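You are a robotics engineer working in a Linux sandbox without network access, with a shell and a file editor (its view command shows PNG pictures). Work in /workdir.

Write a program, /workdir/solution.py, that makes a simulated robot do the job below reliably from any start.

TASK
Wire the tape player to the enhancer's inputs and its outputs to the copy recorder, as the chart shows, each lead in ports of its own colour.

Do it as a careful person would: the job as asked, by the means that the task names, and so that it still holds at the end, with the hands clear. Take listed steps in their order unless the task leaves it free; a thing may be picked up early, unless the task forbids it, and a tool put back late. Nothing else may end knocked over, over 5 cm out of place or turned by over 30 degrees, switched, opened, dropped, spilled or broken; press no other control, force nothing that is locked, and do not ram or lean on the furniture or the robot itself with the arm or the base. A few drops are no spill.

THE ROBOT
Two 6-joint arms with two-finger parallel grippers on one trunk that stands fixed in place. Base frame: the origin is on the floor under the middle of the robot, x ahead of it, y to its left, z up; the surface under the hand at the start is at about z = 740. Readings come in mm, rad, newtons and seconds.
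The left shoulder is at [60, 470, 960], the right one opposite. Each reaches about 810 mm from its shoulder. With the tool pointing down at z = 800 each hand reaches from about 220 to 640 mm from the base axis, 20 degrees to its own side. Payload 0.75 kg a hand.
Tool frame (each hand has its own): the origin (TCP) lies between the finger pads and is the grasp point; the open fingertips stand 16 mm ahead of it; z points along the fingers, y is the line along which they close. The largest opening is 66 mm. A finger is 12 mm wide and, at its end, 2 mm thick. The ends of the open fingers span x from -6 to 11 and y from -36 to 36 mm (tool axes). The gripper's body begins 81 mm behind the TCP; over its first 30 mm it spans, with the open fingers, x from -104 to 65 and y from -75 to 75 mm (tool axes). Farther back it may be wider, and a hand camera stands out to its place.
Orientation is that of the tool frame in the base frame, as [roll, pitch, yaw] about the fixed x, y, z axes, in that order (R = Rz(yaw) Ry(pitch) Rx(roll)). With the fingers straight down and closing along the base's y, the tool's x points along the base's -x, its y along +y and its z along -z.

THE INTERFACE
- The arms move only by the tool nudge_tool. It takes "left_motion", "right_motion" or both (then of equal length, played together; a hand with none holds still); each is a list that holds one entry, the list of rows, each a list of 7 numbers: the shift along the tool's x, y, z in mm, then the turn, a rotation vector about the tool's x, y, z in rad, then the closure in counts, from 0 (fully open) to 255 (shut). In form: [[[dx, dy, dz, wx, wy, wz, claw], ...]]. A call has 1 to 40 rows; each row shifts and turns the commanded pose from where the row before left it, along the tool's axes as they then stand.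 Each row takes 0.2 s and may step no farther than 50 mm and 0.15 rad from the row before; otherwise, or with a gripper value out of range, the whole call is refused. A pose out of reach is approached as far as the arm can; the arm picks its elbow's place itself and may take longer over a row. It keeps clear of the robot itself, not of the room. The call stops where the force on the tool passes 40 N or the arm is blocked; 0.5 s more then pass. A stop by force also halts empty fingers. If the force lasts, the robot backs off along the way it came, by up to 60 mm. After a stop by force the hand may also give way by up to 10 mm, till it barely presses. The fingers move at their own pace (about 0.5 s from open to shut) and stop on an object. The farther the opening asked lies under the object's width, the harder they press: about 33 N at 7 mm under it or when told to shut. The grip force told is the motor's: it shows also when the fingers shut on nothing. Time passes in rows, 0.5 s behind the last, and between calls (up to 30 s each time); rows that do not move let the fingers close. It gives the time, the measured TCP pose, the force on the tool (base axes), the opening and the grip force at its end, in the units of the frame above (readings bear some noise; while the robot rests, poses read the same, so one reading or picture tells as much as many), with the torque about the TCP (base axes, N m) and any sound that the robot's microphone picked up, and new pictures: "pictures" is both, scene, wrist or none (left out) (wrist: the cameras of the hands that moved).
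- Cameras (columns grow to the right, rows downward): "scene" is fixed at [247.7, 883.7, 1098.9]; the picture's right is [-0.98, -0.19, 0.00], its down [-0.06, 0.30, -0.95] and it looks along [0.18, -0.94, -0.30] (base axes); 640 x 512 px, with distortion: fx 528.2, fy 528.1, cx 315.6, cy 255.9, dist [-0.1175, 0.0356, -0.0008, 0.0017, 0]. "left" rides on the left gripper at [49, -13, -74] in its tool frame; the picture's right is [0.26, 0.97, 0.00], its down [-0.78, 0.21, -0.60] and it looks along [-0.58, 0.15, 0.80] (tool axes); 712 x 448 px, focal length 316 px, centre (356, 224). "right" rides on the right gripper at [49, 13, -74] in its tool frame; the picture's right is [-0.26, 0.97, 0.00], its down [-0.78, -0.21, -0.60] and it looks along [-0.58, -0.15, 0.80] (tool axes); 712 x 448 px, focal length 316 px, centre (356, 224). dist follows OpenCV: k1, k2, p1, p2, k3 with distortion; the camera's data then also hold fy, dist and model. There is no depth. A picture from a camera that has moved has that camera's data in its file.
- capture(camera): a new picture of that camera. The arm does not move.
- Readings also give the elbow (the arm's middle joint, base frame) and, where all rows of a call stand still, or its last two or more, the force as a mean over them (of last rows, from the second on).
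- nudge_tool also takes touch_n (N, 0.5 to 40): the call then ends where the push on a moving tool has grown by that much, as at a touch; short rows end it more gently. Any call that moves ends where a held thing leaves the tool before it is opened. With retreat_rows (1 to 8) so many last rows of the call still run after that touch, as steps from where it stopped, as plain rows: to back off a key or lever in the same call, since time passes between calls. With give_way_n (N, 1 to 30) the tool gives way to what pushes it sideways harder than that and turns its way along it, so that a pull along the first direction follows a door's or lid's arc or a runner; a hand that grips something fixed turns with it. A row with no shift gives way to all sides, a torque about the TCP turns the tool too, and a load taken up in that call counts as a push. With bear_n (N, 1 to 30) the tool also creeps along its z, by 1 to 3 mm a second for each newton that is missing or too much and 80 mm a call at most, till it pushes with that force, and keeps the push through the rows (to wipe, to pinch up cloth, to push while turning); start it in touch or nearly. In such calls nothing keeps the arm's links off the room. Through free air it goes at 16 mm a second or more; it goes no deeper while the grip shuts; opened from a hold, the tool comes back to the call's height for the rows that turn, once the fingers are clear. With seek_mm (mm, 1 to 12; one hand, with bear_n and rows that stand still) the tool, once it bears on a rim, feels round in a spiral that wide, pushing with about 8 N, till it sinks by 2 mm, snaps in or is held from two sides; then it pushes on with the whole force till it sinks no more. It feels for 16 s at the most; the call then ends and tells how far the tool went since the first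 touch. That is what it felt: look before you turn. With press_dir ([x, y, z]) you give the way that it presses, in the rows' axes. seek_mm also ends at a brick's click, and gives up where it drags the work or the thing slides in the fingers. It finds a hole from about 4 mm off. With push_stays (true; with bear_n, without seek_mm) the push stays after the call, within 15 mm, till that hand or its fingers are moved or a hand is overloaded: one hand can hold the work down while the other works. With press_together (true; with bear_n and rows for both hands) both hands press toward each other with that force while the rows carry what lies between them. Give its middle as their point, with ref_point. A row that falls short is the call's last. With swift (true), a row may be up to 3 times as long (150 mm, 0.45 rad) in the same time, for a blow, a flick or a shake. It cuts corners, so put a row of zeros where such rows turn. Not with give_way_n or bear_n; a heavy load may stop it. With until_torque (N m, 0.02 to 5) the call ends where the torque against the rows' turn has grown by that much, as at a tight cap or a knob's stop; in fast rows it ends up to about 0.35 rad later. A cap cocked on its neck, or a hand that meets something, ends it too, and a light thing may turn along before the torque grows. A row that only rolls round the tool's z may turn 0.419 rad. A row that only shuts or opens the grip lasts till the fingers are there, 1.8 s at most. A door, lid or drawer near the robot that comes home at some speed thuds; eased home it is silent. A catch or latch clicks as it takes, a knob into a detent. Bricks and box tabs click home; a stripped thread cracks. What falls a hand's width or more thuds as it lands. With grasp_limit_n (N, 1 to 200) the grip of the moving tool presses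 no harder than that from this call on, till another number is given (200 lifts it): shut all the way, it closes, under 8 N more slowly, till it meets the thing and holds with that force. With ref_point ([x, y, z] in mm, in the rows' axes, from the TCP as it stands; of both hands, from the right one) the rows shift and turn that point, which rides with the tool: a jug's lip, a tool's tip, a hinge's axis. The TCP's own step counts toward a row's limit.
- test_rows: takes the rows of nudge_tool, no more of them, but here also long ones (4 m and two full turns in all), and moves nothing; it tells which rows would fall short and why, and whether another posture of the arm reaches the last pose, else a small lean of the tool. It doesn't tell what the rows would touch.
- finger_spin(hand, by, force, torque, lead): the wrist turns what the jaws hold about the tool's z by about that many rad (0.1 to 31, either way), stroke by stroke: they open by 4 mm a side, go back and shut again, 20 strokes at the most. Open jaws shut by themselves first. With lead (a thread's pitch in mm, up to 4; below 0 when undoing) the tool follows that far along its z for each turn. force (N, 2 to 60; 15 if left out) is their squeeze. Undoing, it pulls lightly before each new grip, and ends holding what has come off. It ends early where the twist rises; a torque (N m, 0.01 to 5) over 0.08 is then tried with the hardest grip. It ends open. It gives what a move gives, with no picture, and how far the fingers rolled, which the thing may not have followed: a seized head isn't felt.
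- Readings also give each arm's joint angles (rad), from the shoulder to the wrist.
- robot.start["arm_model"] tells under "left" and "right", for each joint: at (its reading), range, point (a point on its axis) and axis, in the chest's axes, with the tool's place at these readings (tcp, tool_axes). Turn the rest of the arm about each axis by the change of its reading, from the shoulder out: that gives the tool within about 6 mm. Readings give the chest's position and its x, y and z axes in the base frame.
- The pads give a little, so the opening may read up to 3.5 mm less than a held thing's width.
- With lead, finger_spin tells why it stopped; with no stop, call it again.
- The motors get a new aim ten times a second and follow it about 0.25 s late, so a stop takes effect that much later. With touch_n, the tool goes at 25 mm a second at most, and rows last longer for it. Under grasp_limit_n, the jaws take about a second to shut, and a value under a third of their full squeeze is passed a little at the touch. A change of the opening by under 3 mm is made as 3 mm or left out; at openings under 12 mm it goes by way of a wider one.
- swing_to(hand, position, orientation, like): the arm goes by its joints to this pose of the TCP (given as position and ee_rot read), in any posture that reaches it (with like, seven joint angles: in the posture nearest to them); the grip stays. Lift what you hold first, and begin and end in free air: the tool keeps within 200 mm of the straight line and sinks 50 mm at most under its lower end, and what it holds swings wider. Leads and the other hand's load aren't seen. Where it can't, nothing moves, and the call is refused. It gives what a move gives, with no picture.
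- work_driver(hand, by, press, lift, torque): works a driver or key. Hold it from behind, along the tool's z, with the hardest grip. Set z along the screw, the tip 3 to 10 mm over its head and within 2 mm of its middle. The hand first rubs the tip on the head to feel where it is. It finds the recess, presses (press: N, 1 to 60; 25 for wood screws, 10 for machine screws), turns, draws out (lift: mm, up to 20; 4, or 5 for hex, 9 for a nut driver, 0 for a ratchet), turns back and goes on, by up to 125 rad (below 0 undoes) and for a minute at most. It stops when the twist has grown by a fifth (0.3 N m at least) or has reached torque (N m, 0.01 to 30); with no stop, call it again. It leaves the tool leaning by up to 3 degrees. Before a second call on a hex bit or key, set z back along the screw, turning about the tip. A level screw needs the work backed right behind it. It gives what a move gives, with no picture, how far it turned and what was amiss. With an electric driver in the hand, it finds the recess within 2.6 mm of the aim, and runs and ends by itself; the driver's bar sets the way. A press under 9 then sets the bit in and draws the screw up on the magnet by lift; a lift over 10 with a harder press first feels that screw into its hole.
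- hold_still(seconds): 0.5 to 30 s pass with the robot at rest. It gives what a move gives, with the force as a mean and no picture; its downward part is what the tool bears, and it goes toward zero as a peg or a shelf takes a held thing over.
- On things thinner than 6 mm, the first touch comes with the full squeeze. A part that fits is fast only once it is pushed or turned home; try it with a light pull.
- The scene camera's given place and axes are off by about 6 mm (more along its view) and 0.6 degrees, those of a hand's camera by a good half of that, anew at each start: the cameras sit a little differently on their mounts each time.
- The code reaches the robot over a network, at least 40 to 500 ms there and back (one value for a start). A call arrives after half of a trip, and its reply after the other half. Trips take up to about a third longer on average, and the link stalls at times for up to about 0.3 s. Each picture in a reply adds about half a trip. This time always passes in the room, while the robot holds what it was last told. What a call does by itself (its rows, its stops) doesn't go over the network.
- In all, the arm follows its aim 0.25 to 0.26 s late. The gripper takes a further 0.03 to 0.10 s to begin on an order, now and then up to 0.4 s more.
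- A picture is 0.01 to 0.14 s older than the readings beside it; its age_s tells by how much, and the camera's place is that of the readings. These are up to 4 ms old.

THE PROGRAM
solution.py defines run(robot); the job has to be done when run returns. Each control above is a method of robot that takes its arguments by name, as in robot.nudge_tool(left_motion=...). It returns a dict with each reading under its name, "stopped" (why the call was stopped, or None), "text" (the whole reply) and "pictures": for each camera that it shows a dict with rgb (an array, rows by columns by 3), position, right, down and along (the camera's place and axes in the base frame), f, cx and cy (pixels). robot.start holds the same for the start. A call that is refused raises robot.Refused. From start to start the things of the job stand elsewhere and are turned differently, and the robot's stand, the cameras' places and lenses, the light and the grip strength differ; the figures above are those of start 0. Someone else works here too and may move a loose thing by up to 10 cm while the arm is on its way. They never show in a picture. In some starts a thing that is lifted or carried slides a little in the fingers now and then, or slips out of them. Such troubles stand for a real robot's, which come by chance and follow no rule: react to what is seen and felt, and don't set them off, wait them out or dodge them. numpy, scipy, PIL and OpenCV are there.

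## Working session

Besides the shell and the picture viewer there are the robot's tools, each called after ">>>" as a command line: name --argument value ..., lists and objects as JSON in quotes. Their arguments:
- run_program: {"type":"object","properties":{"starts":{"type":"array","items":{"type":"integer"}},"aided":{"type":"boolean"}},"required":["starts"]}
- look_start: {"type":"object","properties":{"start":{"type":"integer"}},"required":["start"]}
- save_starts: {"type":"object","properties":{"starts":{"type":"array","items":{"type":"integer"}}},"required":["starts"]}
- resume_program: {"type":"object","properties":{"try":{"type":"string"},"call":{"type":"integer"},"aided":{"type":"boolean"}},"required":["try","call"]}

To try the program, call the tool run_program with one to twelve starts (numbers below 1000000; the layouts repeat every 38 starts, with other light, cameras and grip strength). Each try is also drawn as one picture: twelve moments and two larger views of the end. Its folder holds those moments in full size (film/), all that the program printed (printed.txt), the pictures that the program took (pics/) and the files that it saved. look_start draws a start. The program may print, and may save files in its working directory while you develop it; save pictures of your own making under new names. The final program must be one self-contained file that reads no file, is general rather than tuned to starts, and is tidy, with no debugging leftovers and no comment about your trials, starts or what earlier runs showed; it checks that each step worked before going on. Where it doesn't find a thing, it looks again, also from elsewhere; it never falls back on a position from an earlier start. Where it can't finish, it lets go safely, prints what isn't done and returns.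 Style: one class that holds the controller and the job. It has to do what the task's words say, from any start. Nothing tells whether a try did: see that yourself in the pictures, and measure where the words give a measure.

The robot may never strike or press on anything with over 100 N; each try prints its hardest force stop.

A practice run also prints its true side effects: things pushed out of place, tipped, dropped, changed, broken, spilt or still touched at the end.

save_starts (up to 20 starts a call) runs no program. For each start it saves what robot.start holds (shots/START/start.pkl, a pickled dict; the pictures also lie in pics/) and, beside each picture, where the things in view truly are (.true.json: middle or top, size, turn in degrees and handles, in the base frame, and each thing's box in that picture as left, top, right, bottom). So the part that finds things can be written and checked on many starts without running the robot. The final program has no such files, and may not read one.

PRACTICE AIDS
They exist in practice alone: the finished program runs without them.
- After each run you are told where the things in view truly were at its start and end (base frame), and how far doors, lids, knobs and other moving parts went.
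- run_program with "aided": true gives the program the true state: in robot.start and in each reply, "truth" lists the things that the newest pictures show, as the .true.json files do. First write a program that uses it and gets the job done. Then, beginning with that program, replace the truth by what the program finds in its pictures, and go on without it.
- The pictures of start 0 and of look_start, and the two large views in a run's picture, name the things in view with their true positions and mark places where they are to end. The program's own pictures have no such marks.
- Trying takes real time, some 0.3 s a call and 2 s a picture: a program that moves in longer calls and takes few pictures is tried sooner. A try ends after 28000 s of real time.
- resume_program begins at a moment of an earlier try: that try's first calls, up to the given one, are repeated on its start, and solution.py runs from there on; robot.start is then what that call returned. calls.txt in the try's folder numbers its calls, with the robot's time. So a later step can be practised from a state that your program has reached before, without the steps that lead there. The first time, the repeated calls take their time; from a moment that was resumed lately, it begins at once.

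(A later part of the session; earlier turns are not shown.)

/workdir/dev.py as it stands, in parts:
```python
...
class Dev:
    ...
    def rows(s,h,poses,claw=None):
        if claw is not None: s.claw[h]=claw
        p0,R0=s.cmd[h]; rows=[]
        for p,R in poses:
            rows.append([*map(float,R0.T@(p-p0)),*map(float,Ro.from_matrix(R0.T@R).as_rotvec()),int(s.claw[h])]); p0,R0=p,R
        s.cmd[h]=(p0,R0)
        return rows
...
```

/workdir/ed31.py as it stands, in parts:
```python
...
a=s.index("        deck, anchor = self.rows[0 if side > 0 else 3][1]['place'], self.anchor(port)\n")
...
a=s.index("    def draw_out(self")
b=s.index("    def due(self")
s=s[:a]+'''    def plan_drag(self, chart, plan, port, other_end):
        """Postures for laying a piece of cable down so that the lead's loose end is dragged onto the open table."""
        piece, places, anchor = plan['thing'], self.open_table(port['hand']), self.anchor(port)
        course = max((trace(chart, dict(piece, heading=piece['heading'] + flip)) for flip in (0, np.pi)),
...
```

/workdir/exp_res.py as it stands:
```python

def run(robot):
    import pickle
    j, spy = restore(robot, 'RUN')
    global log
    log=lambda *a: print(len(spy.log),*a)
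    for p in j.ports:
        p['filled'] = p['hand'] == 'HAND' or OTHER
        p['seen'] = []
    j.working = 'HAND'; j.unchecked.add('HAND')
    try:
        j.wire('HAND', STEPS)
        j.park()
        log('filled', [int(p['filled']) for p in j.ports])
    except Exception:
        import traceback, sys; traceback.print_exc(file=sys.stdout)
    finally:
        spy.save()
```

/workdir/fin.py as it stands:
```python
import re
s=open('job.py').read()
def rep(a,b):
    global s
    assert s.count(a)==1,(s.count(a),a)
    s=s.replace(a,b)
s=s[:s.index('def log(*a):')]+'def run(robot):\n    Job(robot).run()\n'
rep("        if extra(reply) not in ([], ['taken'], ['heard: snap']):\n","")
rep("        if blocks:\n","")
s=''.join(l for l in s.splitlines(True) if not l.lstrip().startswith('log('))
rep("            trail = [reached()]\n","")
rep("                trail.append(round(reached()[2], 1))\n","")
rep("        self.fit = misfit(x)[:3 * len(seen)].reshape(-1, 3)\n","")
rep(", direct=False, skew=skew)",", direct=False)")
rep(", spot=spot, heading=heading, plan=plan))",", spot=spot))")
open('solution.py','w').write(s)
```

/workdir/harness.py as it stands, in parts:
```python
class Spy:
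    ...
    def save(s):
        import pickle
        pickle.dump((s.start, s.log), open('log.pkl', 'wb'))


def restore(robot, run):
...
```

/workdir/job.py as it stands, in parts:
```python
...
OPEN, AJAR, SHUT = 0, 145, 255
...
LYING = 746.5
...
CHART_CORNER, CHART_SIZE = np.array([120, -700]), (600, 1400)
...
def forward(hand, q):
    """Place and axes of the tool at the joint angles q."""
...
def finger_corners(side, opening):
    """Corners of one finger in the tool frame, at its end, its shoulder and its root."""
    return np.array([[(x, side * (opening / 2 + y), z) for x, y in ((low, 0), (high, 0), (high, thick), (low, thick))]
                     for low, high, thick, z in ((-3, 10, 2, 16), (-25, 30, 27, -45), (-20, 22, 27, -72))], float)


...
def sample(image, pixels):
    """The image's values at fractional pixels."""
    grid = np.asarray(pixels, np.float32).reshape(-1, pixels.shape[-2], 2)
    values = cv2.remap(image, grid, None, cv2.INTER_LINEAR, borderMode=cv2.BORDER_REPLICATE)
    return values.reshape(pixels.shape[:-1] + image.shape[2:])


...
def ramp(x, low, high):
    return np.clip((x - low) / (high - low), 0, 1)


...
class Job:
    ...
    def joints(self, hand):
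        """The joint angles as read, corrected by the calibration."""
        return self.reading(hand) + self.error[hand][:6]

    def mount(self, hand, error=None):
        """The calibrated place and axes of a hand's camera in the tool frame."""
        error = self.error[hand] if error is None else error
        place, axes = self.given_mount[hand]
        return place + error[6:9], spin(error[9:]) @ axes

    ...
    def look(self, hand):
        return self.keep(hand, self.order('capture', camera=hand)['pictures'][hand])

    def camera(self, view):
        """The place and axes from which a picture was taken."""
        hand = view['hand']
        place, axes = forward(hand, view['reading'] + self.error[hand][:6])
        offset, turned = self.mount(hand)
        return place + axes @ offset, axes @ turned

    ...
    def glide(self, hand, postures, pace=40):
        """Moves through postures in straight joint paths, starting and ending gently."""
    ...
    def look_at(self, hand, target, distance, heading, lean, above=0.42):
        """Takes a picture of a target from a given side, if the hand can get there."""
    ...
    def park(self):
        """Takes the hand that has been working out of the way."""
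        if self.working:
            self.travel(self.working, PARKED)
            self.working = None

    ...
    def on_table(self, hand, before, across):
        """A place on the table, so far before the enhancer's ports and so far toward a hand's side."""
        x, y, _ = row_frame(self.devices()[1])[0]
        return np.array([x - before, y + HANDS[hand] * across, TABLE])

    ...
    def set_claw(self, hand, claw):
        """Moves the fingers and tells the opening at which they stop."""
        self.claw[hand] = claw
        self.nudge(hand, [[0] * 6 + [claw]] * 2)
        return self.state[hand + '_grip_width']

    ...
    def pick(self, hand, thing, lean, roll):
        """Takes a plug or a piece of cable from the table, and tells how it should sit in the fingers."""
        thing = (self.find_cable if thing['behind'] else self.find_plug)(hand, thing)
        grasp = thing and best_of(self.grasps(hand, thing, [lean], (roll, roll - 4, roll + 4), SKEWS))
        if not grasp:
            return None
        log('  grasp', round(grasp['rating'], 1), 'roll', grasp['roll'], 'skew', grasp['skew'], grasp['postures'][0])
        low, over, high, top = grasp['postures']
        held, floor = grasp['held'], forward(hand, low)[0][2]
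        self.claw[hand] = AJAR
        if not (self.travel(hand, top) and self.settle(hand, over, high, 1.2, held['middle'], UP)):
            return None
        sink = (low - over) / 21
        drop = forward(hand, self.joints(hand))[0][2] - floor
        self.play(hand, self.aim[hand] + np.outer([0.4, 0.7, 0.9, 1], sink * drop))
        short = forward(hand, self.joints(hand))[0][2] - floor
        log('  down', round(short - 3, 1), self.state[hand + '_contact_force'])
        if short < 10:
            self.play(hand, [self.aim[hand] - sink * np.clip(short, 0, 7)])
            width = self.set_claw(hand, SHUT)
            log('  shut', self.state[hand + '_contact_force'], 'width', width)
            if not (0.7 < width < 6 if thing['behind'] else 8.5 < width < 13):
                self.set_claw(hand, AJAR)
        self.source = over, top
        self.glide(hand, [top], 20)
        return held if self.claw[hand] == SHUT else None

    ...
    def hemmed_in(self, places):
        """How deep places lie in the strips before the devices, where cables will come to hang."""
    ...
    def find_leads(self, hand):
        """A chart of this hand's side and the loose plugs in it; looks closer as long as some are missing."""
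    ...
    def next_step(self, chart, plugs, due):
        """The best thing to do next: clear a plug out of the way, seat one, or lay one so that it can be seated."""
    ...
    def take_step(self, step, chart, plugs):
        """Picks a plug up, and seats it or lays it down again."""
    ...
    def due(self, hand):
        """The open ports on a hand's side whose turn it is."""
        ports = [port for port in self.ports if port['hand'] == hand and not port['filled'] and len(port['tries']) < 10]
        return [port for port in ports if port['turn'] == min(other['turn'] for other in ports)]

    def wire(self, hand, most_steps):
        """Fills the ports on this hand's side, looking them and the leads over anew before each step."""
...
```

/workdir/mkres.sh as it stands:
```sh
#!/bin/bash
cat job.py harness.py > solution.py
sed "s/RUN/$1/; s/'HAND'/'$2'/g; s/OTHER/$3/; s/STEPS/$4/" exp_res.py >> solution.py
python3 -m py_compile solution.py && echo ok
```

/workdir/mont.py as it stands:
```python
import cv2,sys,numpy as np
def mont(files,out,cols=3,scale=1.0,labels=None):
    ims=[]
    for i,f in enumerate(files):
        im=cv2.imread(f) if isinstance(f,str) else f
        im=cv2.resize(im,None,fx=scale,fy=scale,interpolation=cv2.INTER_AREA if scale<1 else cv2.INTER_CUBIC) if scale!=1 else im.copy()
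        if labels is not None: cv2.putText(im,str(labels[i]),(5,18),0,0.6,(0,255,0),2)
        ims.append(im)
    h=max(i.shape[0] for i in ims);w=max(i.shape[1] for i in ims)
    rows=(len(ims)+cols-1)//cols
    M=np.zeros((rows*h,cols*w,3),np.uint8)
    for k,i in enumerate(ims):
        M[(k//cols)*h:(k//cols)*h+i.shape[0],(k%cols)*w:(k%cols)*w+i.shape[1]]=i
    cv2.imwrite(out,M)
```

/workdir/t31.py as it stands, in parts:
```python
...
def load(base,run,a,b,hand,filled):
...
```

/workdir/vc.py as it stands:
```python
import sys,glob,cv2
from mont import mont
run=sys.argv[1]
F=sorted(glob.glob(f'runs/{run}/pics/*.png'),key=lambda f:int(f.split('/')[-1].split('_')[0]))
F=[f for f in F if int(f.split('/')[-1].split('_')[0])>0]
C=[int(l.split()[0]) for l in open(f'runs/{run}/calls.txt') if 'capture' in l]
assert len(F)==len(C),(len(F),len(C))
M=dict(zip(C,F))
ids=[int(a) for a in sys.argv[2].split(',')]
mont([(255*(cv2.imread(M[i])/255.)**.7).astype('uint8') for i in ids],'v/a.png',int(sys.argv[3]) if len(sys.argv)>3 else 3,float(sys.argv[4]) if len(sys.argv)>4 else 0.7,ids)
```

```bash
cd /workdir && cat runs/048_start136/out.txt | cut -c1-600; cat > exp_st.py <<'E'
def run(robot):
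    import pickle
    j, spy = restore(robot, '048_start136')
    global log
    log=lambda *a: print(len(spy.log),*a)
    for p in j.ports:
        p['filled'] = True
        p['seen'] = []; p['tries']=[]
    j.rows[1][2]['filled']=False
    j.working = 'left'
    try:
        chart, plugs = j.find_leads('left')
        step = j.next_step(chart, [p for p in plugs if p['port']], j.due('left'))
        th=step['thing']; log('thing', th['place'], np.degrees(th['heading']), th['behind'], step['lean'], step['roll'])
        for heading, lean in ((0,0),(-45,0),(-90,0),(-135,0),(45,0),(90,0),(0,25),(-90,25),(-45,-20),(0,-20),(-90,-20)):
            v=j.look_at('left', th['place'], 190, heading, lean, 0.36)
            log('look', heading, lean, v is not None and j.camera(v)[0])
        j.take_step(step, chart, plugs)
        j.park()
    except Exception:
        import traceback, sys; traceback.print_exc(file=sys.stdout)
    finally:
        spy.save()
E
cat job.py harness.py exp_st.py > solution.py; python3 -m py_compile solution.py; cat t31.py
```

```text
54 [array([530.5, 258.3, 789.7]), array([532.1, 213.4, 789.6]), array([533.5, 168.5, 789.6]), array([594.1,  36.3, 789.8]), array([594.7,  -8.8, 789.6]), array([595. , -53.9, 789.8]), array([ 595.4, -114.1,  790. ]), array([ 595.7, -159.1,  790. ]), array([ 596. , -204.2,  790.2]), array([ 549.9, -338. ,  790.3]), array([ 549.9, -383. ,  790.2]), array([ 549.7, -428. ,  790.3])]
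import pickle,sys,numpy as np,cv2
import job; from job import *
np.set_printoptions(precision=1,suppress=True,linewidth=200,legacy='1.25')
class R: pass
def load(base,run,a,b,hand,filled):
    s0,_=pickle.load(open(f'runs/{base}/log.pkl','rb'))
    s,L=pickle.load(open(f'runs/{run}/log.pkl','rb'))
    r=R(); r.start=s0; j=Job(r)
    j.error,j.rows=pickle.load(open(f'runs/{base}/cal.pkl','rb')); j.ports=sum(j.rows,[])
    for p,f in zip(j.ports,filled): p['filled']=bool(int(f)); p['tries']=[]
    V=[]
    for i,l in enumerate(L[:b],1):
        if 'left_joint angles' in l['r']: j.state=l['r']
        if i>=a:
            for h,p in l['r']['pictures'].items(): V.append(j.keep(h,p))
    return j,V
if __name__=='__main__':
    j,V=load('027_start65','041_start65',16,42,'left','111100000000')
    chart=j.chart(V[:4])
    for v in V[4:]: chart=j.chart([v],chart)
    port=j.rows[1][1]; oe=j.anchor(port)
    P=[dict(p,cost=-np.linalg.norm(p['place']-oe)/25) for p in find_pieces(chart,'yellow') if p['place'][1]>100 and j.hemmed_in(p['place'])<60]
    for p in P:
        pl=j.plan_lift(chart,[p],port)
        print(p['place'][:2],round(np.degrees(p['heading'])),round(p['cost'],1),round(float(crowding(chart,p)),2),pl and (round(pl['rating'],1),pl['lean'],pl['roll']))
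    im=np.uint8(255*np.clip(chart[...,0:1]*[0,0,1]+chart[...,1:2]*[0,1,1]+chart[...,2:3]*[1,1,1]+0.25*chart[...,4:5],0,1))
    cv2.imwrite('v/a.png',cv2.resize(im[20:380,750:1250],None,fx=2,fy=2))
```

>>> resume_program --try "046_start136" --call 534

```text
start 136: the program ran to its end; ended at 927 s after 24 calls; force stops 0; side effects: none; picture: runs/049_start136/film.png
truly, at the start (base frame, mm): red lead middle [382.0, 215.0, 743.0]; red plug middle [423.0, 387.0, 746.0], turned 152.0 degrees; red plug middle [335.0, 46.0, 746.0], turned 166.0 degrees; yellow lead middle [345.0, 100.0, 743.0]; yellow plug middle [381.0, 266.0, 746.0], turned 164.0 degrees; yellow plug middle [297.0, -67.0, 746.0], turned 159.0 degrees; white lead middle [497.0, 160.0, 742.0]; white plug middle [464.0, 329.0, 746.0], turned 170.0 degrees; white plug middle [513.0, -15.0, 746.0], turned 180.0 degrees; white lead middle [343.0, -256.0, 742.0]; white plug middle [343.0, -82.0, 746.0], turned 9.0 degrees; white plug middle [328.0, -429.0, 746.0], turned 10.0 degrees; red lead middle [424.0, -252.0, 742.0]; red plug middle [421.0, -77.0, 746.0], turned 11.0 degrees; red plug middle [414.0, -425.0, 746.0], turned 11.0 degrees; yellow lead middle [509.0, -306.0, 742.0]
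truly, at the end (base frame, mm): red lead middle [502.0, 100.0, 774.0]; red plug middle [519.0, 166.0, 790.0], turned 91.0 degrees; red plug middle [546.0, -23.0, 750.0], turned -137.0 degrees; yellow lead middle [525.0, 114.0, 799.0]; yellow plug middle [517.0, 255.0, 790.0], turned 92.0 degrees; yellow plug middle [589.0, -11.0, 801.0], turned 141.0 degrees; white lead middle [525.0, 127.0, 797.0]; white plug middle [518.0, 211.0, 790.0], turned 89.0 degrees; white plug middle [589.0, 34.0, 801.0], turned 154.0 degrees; white lead middle [533.0, -315.0, 817.0]; white plug middle [589.0, -206.0, 801.0], turned -4.0 degrees; white plug middle [530.0, -429.0, 790.0], turned 90.0 degrees; red lead middle [532.0, -252.0, 809.0]; red plug middle [589.0, -161.0, 801.0], turned -16.0 degrees; red plug middle [531.0, -339.0, 790.0], turned 90.0 degrees; yellow lead middle [530.0, -249.0, 808.0]
```

```bash
cd /workdir && cat runs/049_start136/out.txt | cut -c1-250
```

```text
10 plugs 30 r(550,-23,266;44,181;0.00)
10 thing [508.3  58.2 742. ] 1.9064014607627868 138 15 0
10 look 0 0 False
10 look -45 0 False
10 look -90 0 False
10 look -135 0 False
10 look 45 0 False
10 look 90 0 False
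12 look 0 25 [381.4  44.1 885.2]
12 look -90 25 False
12 look -45 -20 False
12 look 0 -20 False
12 look -90 -20 False
12 plan left red enh [550.7 -23.1 746.5] 31.2 behind 138 15 0 shift
14  near cable 32 [(array([-15.3,   1.8,   0. ]), 338, -15), (array([-12.3,   0.8,   0. ]), 348, -12), (array([ 6.7, -0.2,  0. ]), -2, -7)]
14   grasp 9.1 roll 0 skew 0 [ 0.8  1.1  0.8 -0.2  1.1  0.9]
16    settle [ 0.5 -1.   2.1]
17    settle [-0.3 -0.4  0.8]
18   down 0.9 [-5.3, 3.5, 9.0]
20   shut [-6.3, 5.9, 3.5] width 0.0
```

```bash
cd /workdir && cat > t34.py <<'E'
from t31 import *
from mont import mont
j,V=load('048_start136','049_start136',1,14,'left','111110111111')
for v in V: print(j.camera(v)[0], j.camera(v)[1][:,2])
mont([(255*(v['rgb'][...,::-1]/255.)**.7).astype('uint8') for v in V],'v/a.png',3,0.75,list(range(len(V))))
E
python3 t34.py
```

```text
[303.6   5.9 987.8] [ 0.6 -0.4 -0.7]
[ 361.3   55.1 1023.7] [-0.1 -0.6 -0.8]
[ 296.1  250.1 1106. ] [ 0.2 -0.1 -1. ]
[ 437.1  317.1 1106.3] [ 0.2 -0.1 -1. ]
[381.4  44.1 885.2] [ 0.9  0.2 -0.5]
[409.3  41.6 903.7] [ 0.8  0.2 -0.6]
```

View /workdir/v/a.png

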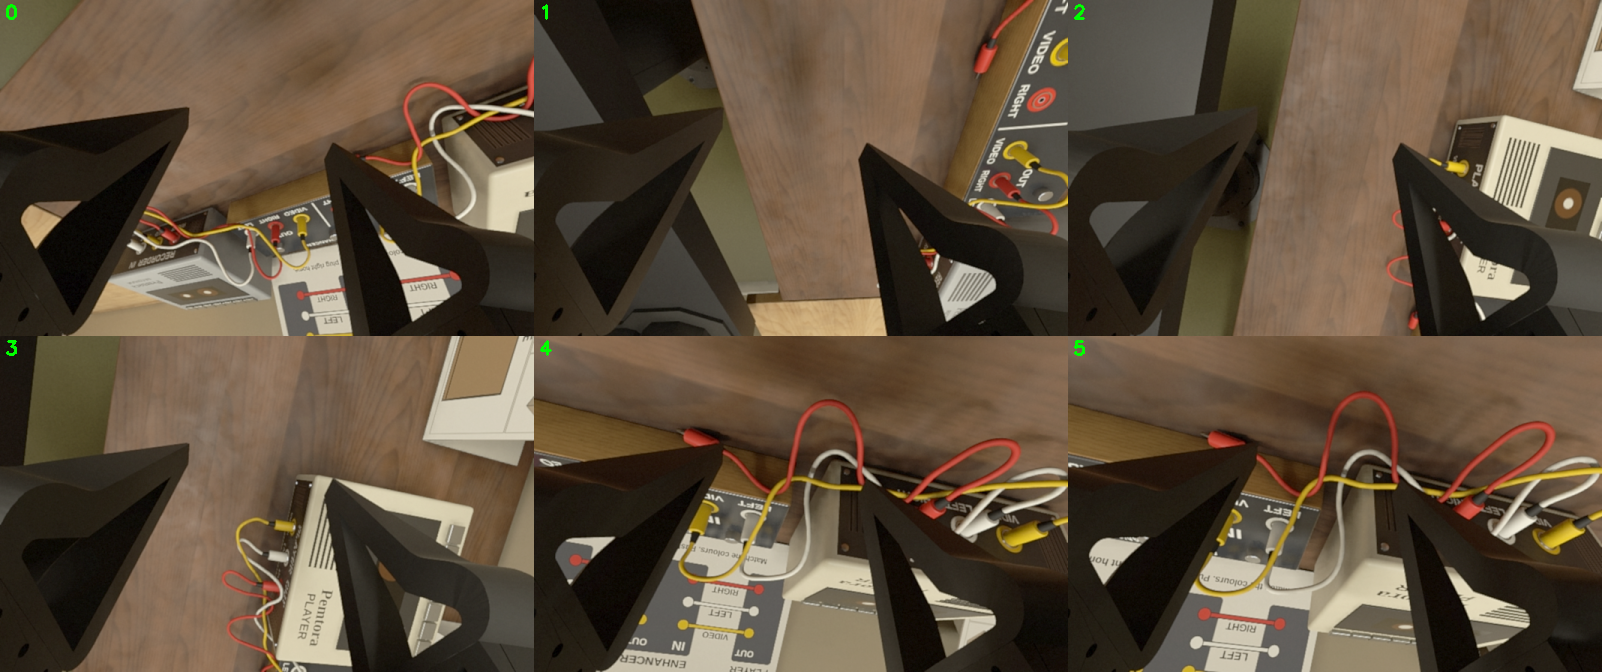

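```bash
cd /workdir && cat > t35.py <<'E'
from t31 import *
from mont import mont
def tints(j,view):
    origin,axes=j.camera(view); offset,turned=j.mount(view['hand'])
    free=np.ones(view['rgb'].shape[:2],np.float32); free[[0,-1]]=free[:,[0,-1]]=0
    for side in (-1,1):
        local=(finger_corners(side,view['opening']).reshape(-1,3)-offset)@turned
        outline=local[:,:2]/np.maximum(local[:,2:],5)*view['focal']+view['centre']
        cv2.fillConvexPoly(free,cv2.convexHull(np.int32(outline)),0)
    free=cv2.erode(free,np.ones((7,7),np.uint8))
    grid=np.dstack([np.indices((60,140)).transpose(1,2,0)*10+CHART_CORNER,np.full((60,140),LYING)]).reshape(-1,3)
    grid=grid[(grid[:,0]>200)&(j.hemmed_in(grid)<90)&(grid[:,0]<j.on_table('left',60,0)[0])]
    local=(grid-origin)@axes
    px=local[:,:2]/np.maximum(local[:,2:],1)*view['focal']+view['centre']
    logs=np.log(cv2.GaussianBlur(view['rgb'].astype(np.float32),(0,0),0.6)+3)
    ok=sample(free,px)>0.99
    r,g,b=np.moveaxis(logs-np.median(sample(logs,px)[ok],0),2,0)
    t=np.dstack([ramp(r-g,.25,.6)*ramp(r,-.5,-.1),ramp(g-b,.3,.8)*ramp(g-r,-.3,-.1)*ramp(g,-.1,.25),ramp(b,.45,.85)*ramp(g-r,.02,.14),free]).astype(np.float32)
    t[...,:3]*=free[...,None]
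    return t
def proj(j,v,P):
    o,a=j.camera(v); l=(P-o)@a
    return l[...,:2]/np.maximum(l[...,2:],1)*v['focal']+v['centre']
if __name__=='__main__':
    j,V=load('048_start136','049_start136',1,14,'left','111110111111')
    T=[tints(j,v) for v in V]
    xs,ys,zs=np.arange(420,570,1.),np.arange(-50,230,1.),np.arange(740,830,1.)
    P=np.stack(np.meshgrid(xs,ys,zs,indexing='ij'),-1)
    S=np.array([sample(cv2.dilate(t,np.ones((3,3),np.uint8))[...,[0,3]].copy(),proj(j,v,P.reshape(-1,len(zs)*4,3))).reshape(P.shape[:3]+(2,)) for v,t in zip(V,T)])
    use=[0,3,5]
    A=np.min(S[use,...,0],0)
    im=[cv2.resize(np.uint8(255*A.max(k)),None,fx=3,fy=3) for k in (2,0,1)]
    H=np.where(A.max(2)>.5,zs[A.argmax(2)]-735,0)
    col=cv2.applyColorMap(np.uint8(H*255/95),cv2.COLORMAP_JET)*(H>0)[...,None]
    cv2.imwrite('v/a.png',np.vstack([cv2.resize(np.uint8(col),None,fx=3,fy=3),cv2.cvtColor(im[1].T[::-1],cv2.COLOR_GRAY2BGR)]))
    for c in np.argwhere(A.max(2)>.6)[::40]: print(xs[c[0]],ys[c[1]],zs[A[c[0],c[1]].argmax()],end=' | ')
E
python3 t35.py
```

```text
467.0 123.0 814.0 | 473.0 75.0 757.0 | 474.0 127.0 810.0 | 476.0 76.0 751.0 | 477.0 84.0 754.0 | 478.0 125.0 813.0 | 480.0 61.0 755.0 | 481.0 61.0 754.0 | 482.0 61.0 753.0 | 483.0 61.0 751.0 | 484.0 59.0 753.0 | 485.0 59.0 751.0 | 486.0 58.0 753.0 | 487.0 58.0 752.0 | 488.0 89.0 749.0 | 489.0 128.0 809.0 | 491.0 60.0 756.0 | 492.0 148.0 779.0 | 494.0 149.0 778.0 | 497.0 57.0 757.0 | 499.0 102.0 760.0 | 502.0 56.0 759.0 | 504.0 104.0 762.0 | 506.0 149.0 781.0 | 509.0 104.0 763.0 | 511.0 150.0 780.0 | 514.0 111.0 775.0 | 517.0 109.0 765.0 | 520.0 110.0 765.0 | 525.0 60.0 772.0 | 528.0 61.0 774.0 | 531.0 118.0 761.0 | 534.0 120.0 755.0 | 537.0 120.0 755.0 | 540.0 37.0 788.0 | 542.0 25.0 775.0 | 543.0 39.0 788.0 | 545.0 25.0 773.0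 | 546.0 37.0 784.0 | 547.0 55.0 779.0 | 549.0 31.0 776.0 | 550.0 43.0 785.0 | 552.0 28.0 771.0 | 553.0 43.0 786.0 | 555.0 44.0 779.0 | 558.0 41.0 775.0 | 
```

View /workdir/v/a.png

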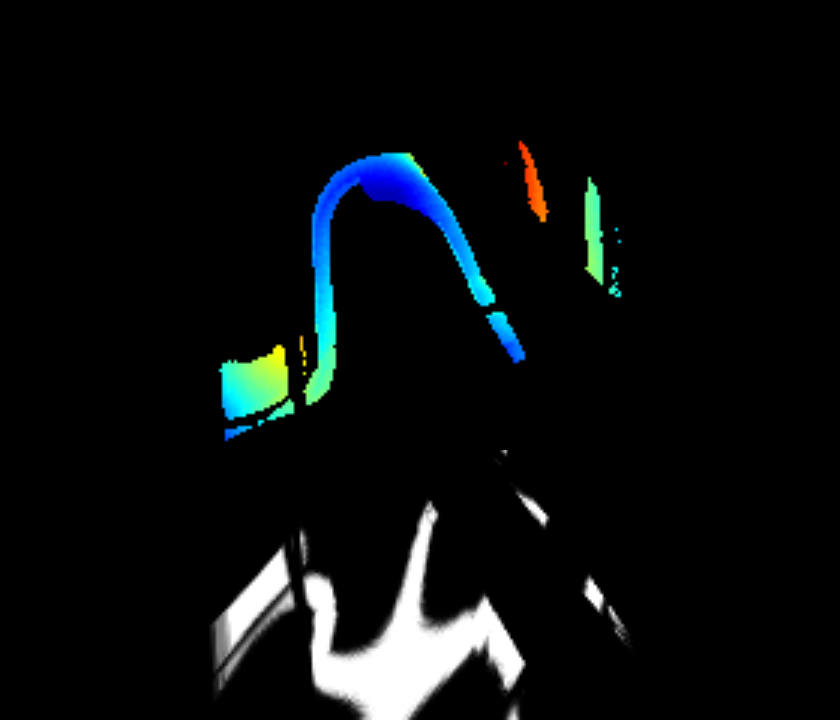

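```bash
cd /workdir && python3 - <<'E'
s=open('job.py').read()
def rep(a,b):
    global s
    assert s.count(a)==1,(s.count(a),a)
    s=s.replace(a,b)
rep("""            width = self.set_claw(hand, SHUT)
            log('  shut', self.state[hand + '_contact_force'], 'width', width)
            if not (0.7 < width < 6 if thing['behind'] else 8.5 < width < 13):
                self.set_claw(hand, AJAR)
""","""            for rise in (0, 14, 27) if thing['behind'] else (0,):
                if rise:
                    self.glide(hand, [low - (rise + 3) * sink], 12)
                width = self.set_claw(hand, SHUT)
                log('  shut', self.state[hand + '_contact_force'], 'width', width, 'at', round(forward(hand, self.joints(hand))[0][2] - floor - 3, 1))
                log('  pic', len(self.views), self.look(hand) and '')
                if 0.7 < width < 6 if thing['behind'] else 8.5 < width < 13:
                    break
                self.set_claw(hand, AJAR)
""")
open('job.py','w').write(s)
E
cat > exp_st.py <<'E'
def run(robot):
    import pickle
    j, spy = restore(robot, '048_start136')
    global log
    log=lambda *a: print(len(spy.log),*a)
    for p in j.ports:
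        p['filled'] = True
        p['seen'] = []; p['tries']=[]
    j.rows[1][2]['filled']=False
    j.working = 'left'
    try:
        j.wire('left', 4)
        j.park()
        log('filled', [int(p['filled']) for p in j.ports])
    except Exception:
        import traceback, sys; traceback.print_exc(file=sys.stdout)
    finally:
        spy.save()
E
cat job.py harness.py exp_st.py > solution.py; python3 -m py_compile solution.py
```

```text
(no output)
```

>>> resume_program --try "046_start136" --call 534

```text
start 136: the program ran to its end; ended at 1027 s after 82 calls; force stops 0; side effects: none; picture: runs/050_start136/film.png
truly, at the start (base frame, mm): red lead middle [382.0, 215.0, 743.0]; red plug middle [423.0, 387.0, 746.0], turned 152.0 degrees; red plug middle [335.0, 46.0, 746.0], turned 166.0 degrees; yellow lead middle [345.0, 100.0, 743.0]; yellow plug middle [381.0, 266.0, 746.0], turned 164.0 degrees; yellow plug middle [297.0, -67.0, 746.0], turned 159.0 degrees; white lead middle [497.0, 160.0, 742.0]; white plug middle [464.0, 329.0, 746.0], turned 170.0 degrees; white plug middle [513.0, -15.0, 746.0], turned 180.0 degrees; white lead middle [343.0, -256.0, 742.0]; white plug middle [343.0, -82.0, 746.0], turned 9.0 degrees; white plug middle [328.0, -429.0, 746.0], turned 10.0 degrees; red lead middle [424.0, -252.0, 742.0]; red plug middle [421.0, -77.0, 746.0], turned 11.0 degrees; red plug middle [414.0, -425.0, 746.0], turned 11.0 degrees; yellow lead middle [509.0, -306.0, 742.0]
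truly, at the end (base frame, mm): red lead middle [516.0, 38.0, 791.0]; red plug middle [519.0, 165.0, 790.0], turned 91.0 degrees; red plug middle [589.0, -56.0, 801.0], turned 135.0 degrees; yellow lead middle [517.0, 112.0, 800.0]; yellow plug middle [517.0, 255.0, 790.0], turned 92.0 degrees; yellow plug middle [589.0, -11.0, 801.0], turned 142.0 degrees; white lead middle [520.0, 120.0, 799.0]; white plug middle [518.0, 211.0, 790.0], turned 89.0 degrees; white plug middle [589.0, 34.0, 801.0], turned 155.0 degrees; white lead middle [533.0, -315.0, 817.0]; white plug middle [589.0, -206.0, 801.0], turned -4.0 degrees; white plug middle [530.0, -429.0, 790.0], turned 90.0 degrees; red lead middle [532.0, -252.0, 809.0]; red plug middle [589.0, -161.0, 801.0], turned -16.0 degrees; red plug middle [531.0, -339.0, 790.0], turned 90.0 degrees; yellow lead middle [530.0, -249.0, 808.0]
```

```bash
cd /workdir && cat runs/050_start136/out.txt | grep -v settle | cut -c1-220; python3 vc.py 050_start136 $(grep capture runs/050_start136/calls.txt | awk '$1>534 {print $1}' | sed -n '6,14p' | paste -sd,) 3 0.7 2>&1 | tail -1
```

```text
4   check 27 1 [(1, 0), (1, 0), (0, 1)]
12 plugs 31 r(551,-21,266;43,184;0.00)
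12 plan left red enh [551.1 -21.5 746.5] 31.2 behind 128 15 0 shift
14  near cable 32 [(array([-23.8,   2.1,   0. ]), 330, -24), (array([-11.8,   0.1,   0. ]), -10, -12), (array([-0.8,  1.1,  0. ]), 0, -1), (array([23.2,  4.1,  0. ]), 0, -24), (array([23.2,  5.1,  0. ]), 0, -24)]
14   grasp 9.0 roll 0 skew 0 [ 0.8  1.1  0.8 -0.2  1.1  1.1]
18   down 0.4 [-7.0, 6.5, 7.9]
20   shut [-3.0, 2.8, 6.1] width 0.0 at 1.0
21   pic 32 
24   shut [4.9, -5.7, 0.6] width 1.1 at 9.9
25   pic 33 
26  spot 4.3 ('right', 7.1) [342.1 -91.6 746.5] -144 -134 21
32   check 35 1 [(1, 0), (1, 0), (0, 1)]
40 plugs 39 r(516,-17,328;55,181;0.00)
40 plan right red enh [516.5 -17.8 746.5] 38.1 behind 0 42 0 direct
43  near 40 [(array([ 1.4, -1.1,  0. ]), 3, 1.29, 0.0)]
43   dodge [0.025, 0.013, 0.0, 0.013, 0.025]
43   grasp 7.2 roll 0 skew 20 [ 1.   1.1  0.9 -0.8  1.   1.6]
47   down -1.3 [-8.1, -9.3, 6.1]
49   shut [-3.1, -4.0, 2.7] width 11.4 at -0.8
50   pic 40 
53   inspect 42 [ 2.2 -0.8 13.3] [-1.5 40.1] 0.68 11.4
53  seating (7.5, 0)
55   inspect 43 [ 3.  -0.3 11.7] [-0.2 42.8] 0.85 11.6
55   hole [-0.1 -0.2  0. ]
68   push [array([0.2, 0.3, 1.9]), 3.2, 6.2, 8.3, 8.5, 13.5] [-0.3 -1.1 13.5] 13 [1.6, 2.0, 13.9] ['heard: snap']
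78   check 46 3 [(1, 0), (1, 0), (1, 0)]
80   check 47 1 [(1, 0), (1, 0), (1, 0)]
81 filled [1, 1, 1, 1, 1, 1, 1, 1, 1, 1, 1, 1]
AssertionError: (22, 155)
```

```bash
cd /workdir && cat runs/02[0-9]_*/out.txt runs/03[0-9]_*/out.txt runs/04[0-9]_*/out.txt 2>/dev/null | grep ' shut ' | awk '{for(i=1;i<=NF;i++) if($i=="width") w=$(i+1); if (w<8) print w}' | sort -n | uniq -c | tr '\n' ';'; cat > vd.py <<'E'
import sys,pickle,cv2
from mont import mont
s,L=pickle.load(open(f'runs/{sys.argv[1]}/log.pkl','rb'))
ids=[int(a) for a in sys.argv[2].split(',')]
mont([(255*(list(L[i-1]['r']['pictures'].values())[0]['rgb'][...,::-1]/255.)**.7).astype('uint8') for i in ids],'v/a.png',int(sys.argv[3]) if len(sys.argv)>3 else 3,float(sys.argv[4]) if len(sys.argv)>4 else 0.7,ids)
E
python3 vd.py 050_start136 21,25,34,43 2 1.0
```

```text
     33 0.0;      1 0.2;      1 1.0;      1 1.1;      2 1.3;      2 1.4;      3 1.7;      9 1.8;      3 1.9;      4 2.0;      6 2.1;      6 2.2;      4 2.3;      1 2.4;      4 2.5;      7 2.6;      3 2.7;      5 2.8;      3 2.9;      4 3.0;      1 3.1;      1 4.0;
```

View /workdir/v/a.png

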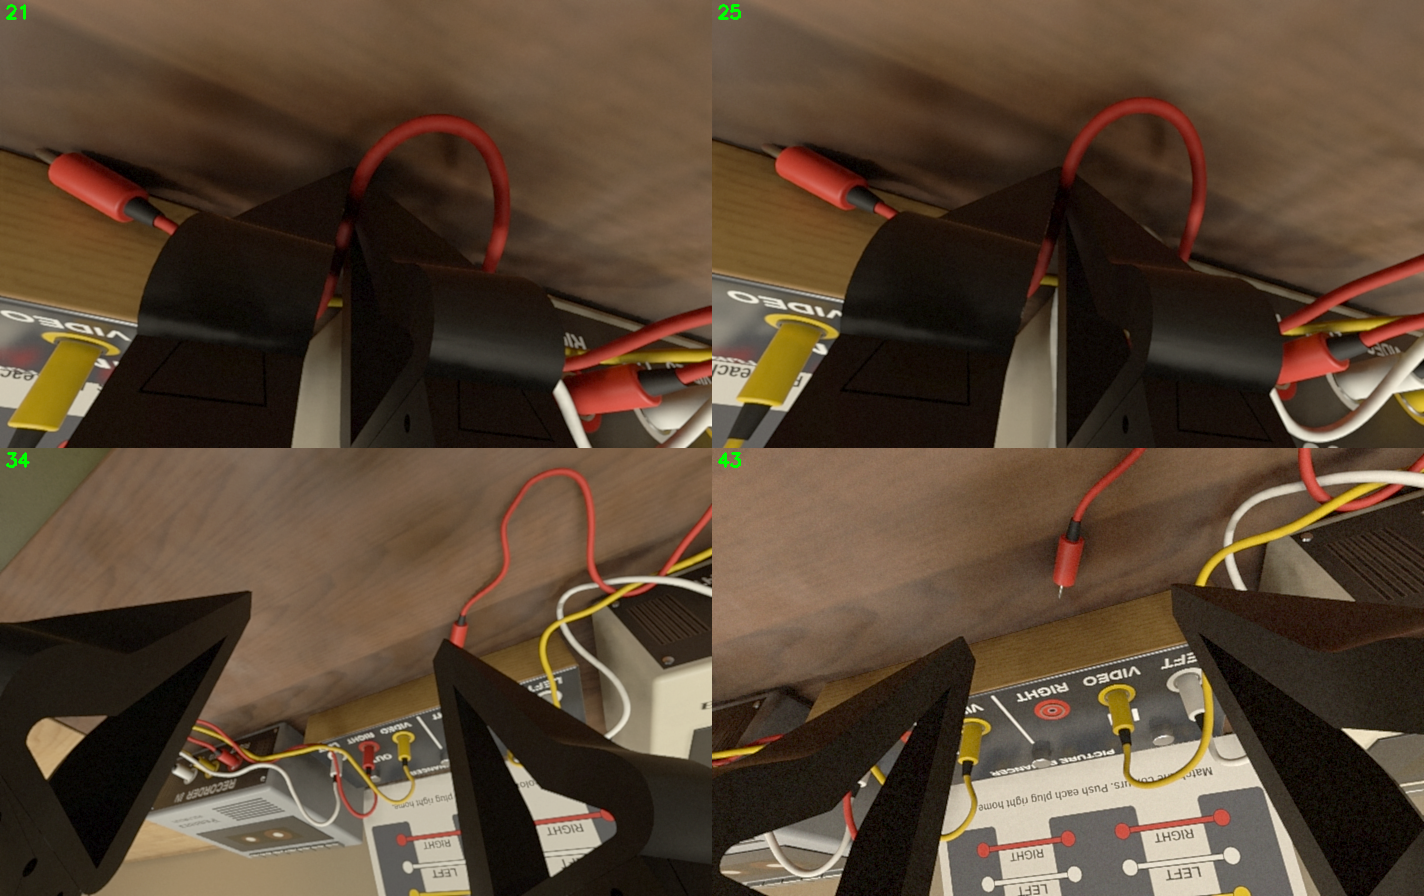

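```bash
cd /workdir && python3 - <<'E'
s=open('job.py').read()
a="""                log('  pic', len(self.views), self.look(hand) and '')
"""
assert s.count(a)==1
s=s.replace(a,'')
a='''        """Takes a plug or a piece of cable from the table, and tells how it should sit in the fingers."""
'''
b='''        """Takes a plug, or a piece of cable that may arch off the table, and tells how it should sit in the fingers."""
'''
assert s.count(a)==1
s=s.replace(a,b)
open('job.py','w').write(s)
E
./mkres.sh 027_start65 left False 5
```

```text
ok
```

>>> resume_program --try "027_start65" --call 341

```text
start 65: the program ran to its end; ended at 943 s after 164 calls; force stops 0; side effects: none; picture: runs/051_start65/film.png
truly, at the start (base frame, mm): red lead middle [238.0, 270.0, 742.0]; red plug middle [218.0, 442.0, 746.0], turned 170.0 degrees; red plug middle [245.0, 95.0, 746.0], turned 173.0 degrees; yellow lead middle [234.0, 222.0, 745.0]; yellow plug middle [263.0, 389.0, 747.0], turned 178.0 degrees; white lead middle [382.0, 278.0, 742.0]; white plug middle [348.0, 448.0, 746.0], turned 171.0 degrees; white plug middle [400.0, 104.0, 746.0], turned -180.0 degrees; white lead middle [231.0, -241.0, 742.0]; white plug middle [255.0, -68.0, 746.0], turned 1.0 degrees; white plug middle [193.0, -410.0, 746.0], turned 2.0 degrees; red lead middle [287.0, -249.0, 742.0]; red plug middle [314.0, -76.0, 746.0], turned 1.0 degrees; red plug middle [248.0, -418.0, 746.0], turned 1.0 degrees; yellow lead middle [387.0, -224.0, 742.0]; yellow plug middle [367.0, -50.0, 746.0], turned 19.0 degrees
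truly, at the end (base frame, mm): red lead middle [441.0, 141.0, 818.0]; red plug middle [431.0, 263.0, 790.0], turned 89.0 degrees; red plug middle [492.0, 33.0, 801.0], turned 158.0 degrees; yellow lead middle [432.0, 189.0, 807.0]; yellow plug middle [430.0, 353.0, 790.0], turned 91.0 degrees; yellow plug middle [490.0, 79.0, 801.0], turned 30.0 degrees; white lead middle [438.0, 208.0, 816.0]; white plug middle [431.0, 308.0, 790.0], turned 89.0 degrees; white plug middle [488.0, 123.0, 801.0], turned 178.0 degrees; white lead middle [231.0, -241.0, 742.0]; white plug middle [255.0, -68.0, 746.0], turned 1.0 degrees; red lead middle [287.0, -249.0, 742.0]; red plug middle [314.0, -76.0, 746.0], turned 1.0 degrees; red plug middle [248.0, -418.0, 746.0], turned 1.0 degrees; yellow lead middle [387.0, -224.0, 742.0]; yellow plug middle [367.0, -50.0, 746.0], turned 19.0 degrees
```

```bash
cd /workdir && grep -E ' (draw|drag|plan|push|filled|!|spot|shut)' runs/051_*/out.txt | cut -c1-200
```

```text
42 draw left yellow [282. 287. 742.] 20 -15 0 22 other [450.3 351.5 790.5]
42   drag end [192.7 327.6] 29 goal [355.  181.4] -160 46
50   shut [0.3, 0.5, 8.4] width 0.0 at -0.1
53   shut [-1.3, 0.7, -0.2] width 1.1 at 13.5
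88 plan left yellow enh [235.8 123.9 746.5] 5.4 behind 0 42 -7 direct
96   shut [-2.1, 0.1, -0.2] width 11.5 at 0.2
110   push [array([-0.7,  1.6,  1.7]), 3.9, 5.2, 9.1, 10.0, 11.9, 14.0] [-0.3  0.5 14. ] 16 [0.4, 0.5, 17.0] ['heard: snap']
123 plan left red enh [242.2  93.  746.5] 16.7 behind 0 37 0 direct
132   shut [-3.2, 2.4, 1.7] width 11.5 at -0.7
147   push [array([-0.8, -0.2,  1.6]), 3.4, 4.2, 8.5, 10.3, 13.2] [-1.4  0.3 13.2] 13 [-6.4, 6.9, 17.6] ['heard: snap']
163 filled [1, 1, 1, 1, 1, 1, 0, 0, 0, 0, 0, 0]
```

```bash
cd /workdir && cp job.py old/job_v37.py; python3 fin.py && python3 -m py_compile solution.py && python3 lint.py | grep -v nodoc | head -8; awk 'length>126' solution.py; wc -l solution.py; cp solution.py old/final_v37.py; diff old/final_v36.py solution.py
```

```text
unused top ['run']
droop unused {'self'}
shift_to unused {'self'}
cluster unused {'self'}
grasp_pose unused {'self'}
seat_pose unused {'self'}

key/kw above; key/kw borderMode; key/kw camera; key/kw default; key/kw earlier; key/kw endpoint; key/kw error; key/kw initial; key/kw keepdims; key/kw key; key/kw least; key/kw like; key/kw margin; key/kw orientation; key/kw pace; key/kw return_index; key/kw sense; key/kw skews; 
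1370 solution.py
932c932
<         """Takes a plug or a piece of cable from the table, and tells how it should sit in the fingers."""
---
>         """Takes a plug, or a piece of cable that may arch off the table, and tells how it should sit in the fingers."""
948,949c948,953
<             width = self.set_claw(hand, SHUT)
<             if not (0.7 < width < 6 if thing['behind'] else 8.5 < width < 13):
---
>             for rise in (0, 14, 27) if thing['behind'] else (0,):
>                 if rise:
>                     self.glide(hand, [low - (rise + 3) * sink], 12)
>                 width = self.set_claw(hand, SHUT)
>                 if 0.7 < width < 6 if thing['behind'] else 8.5 < width < 13:
>                     break
```

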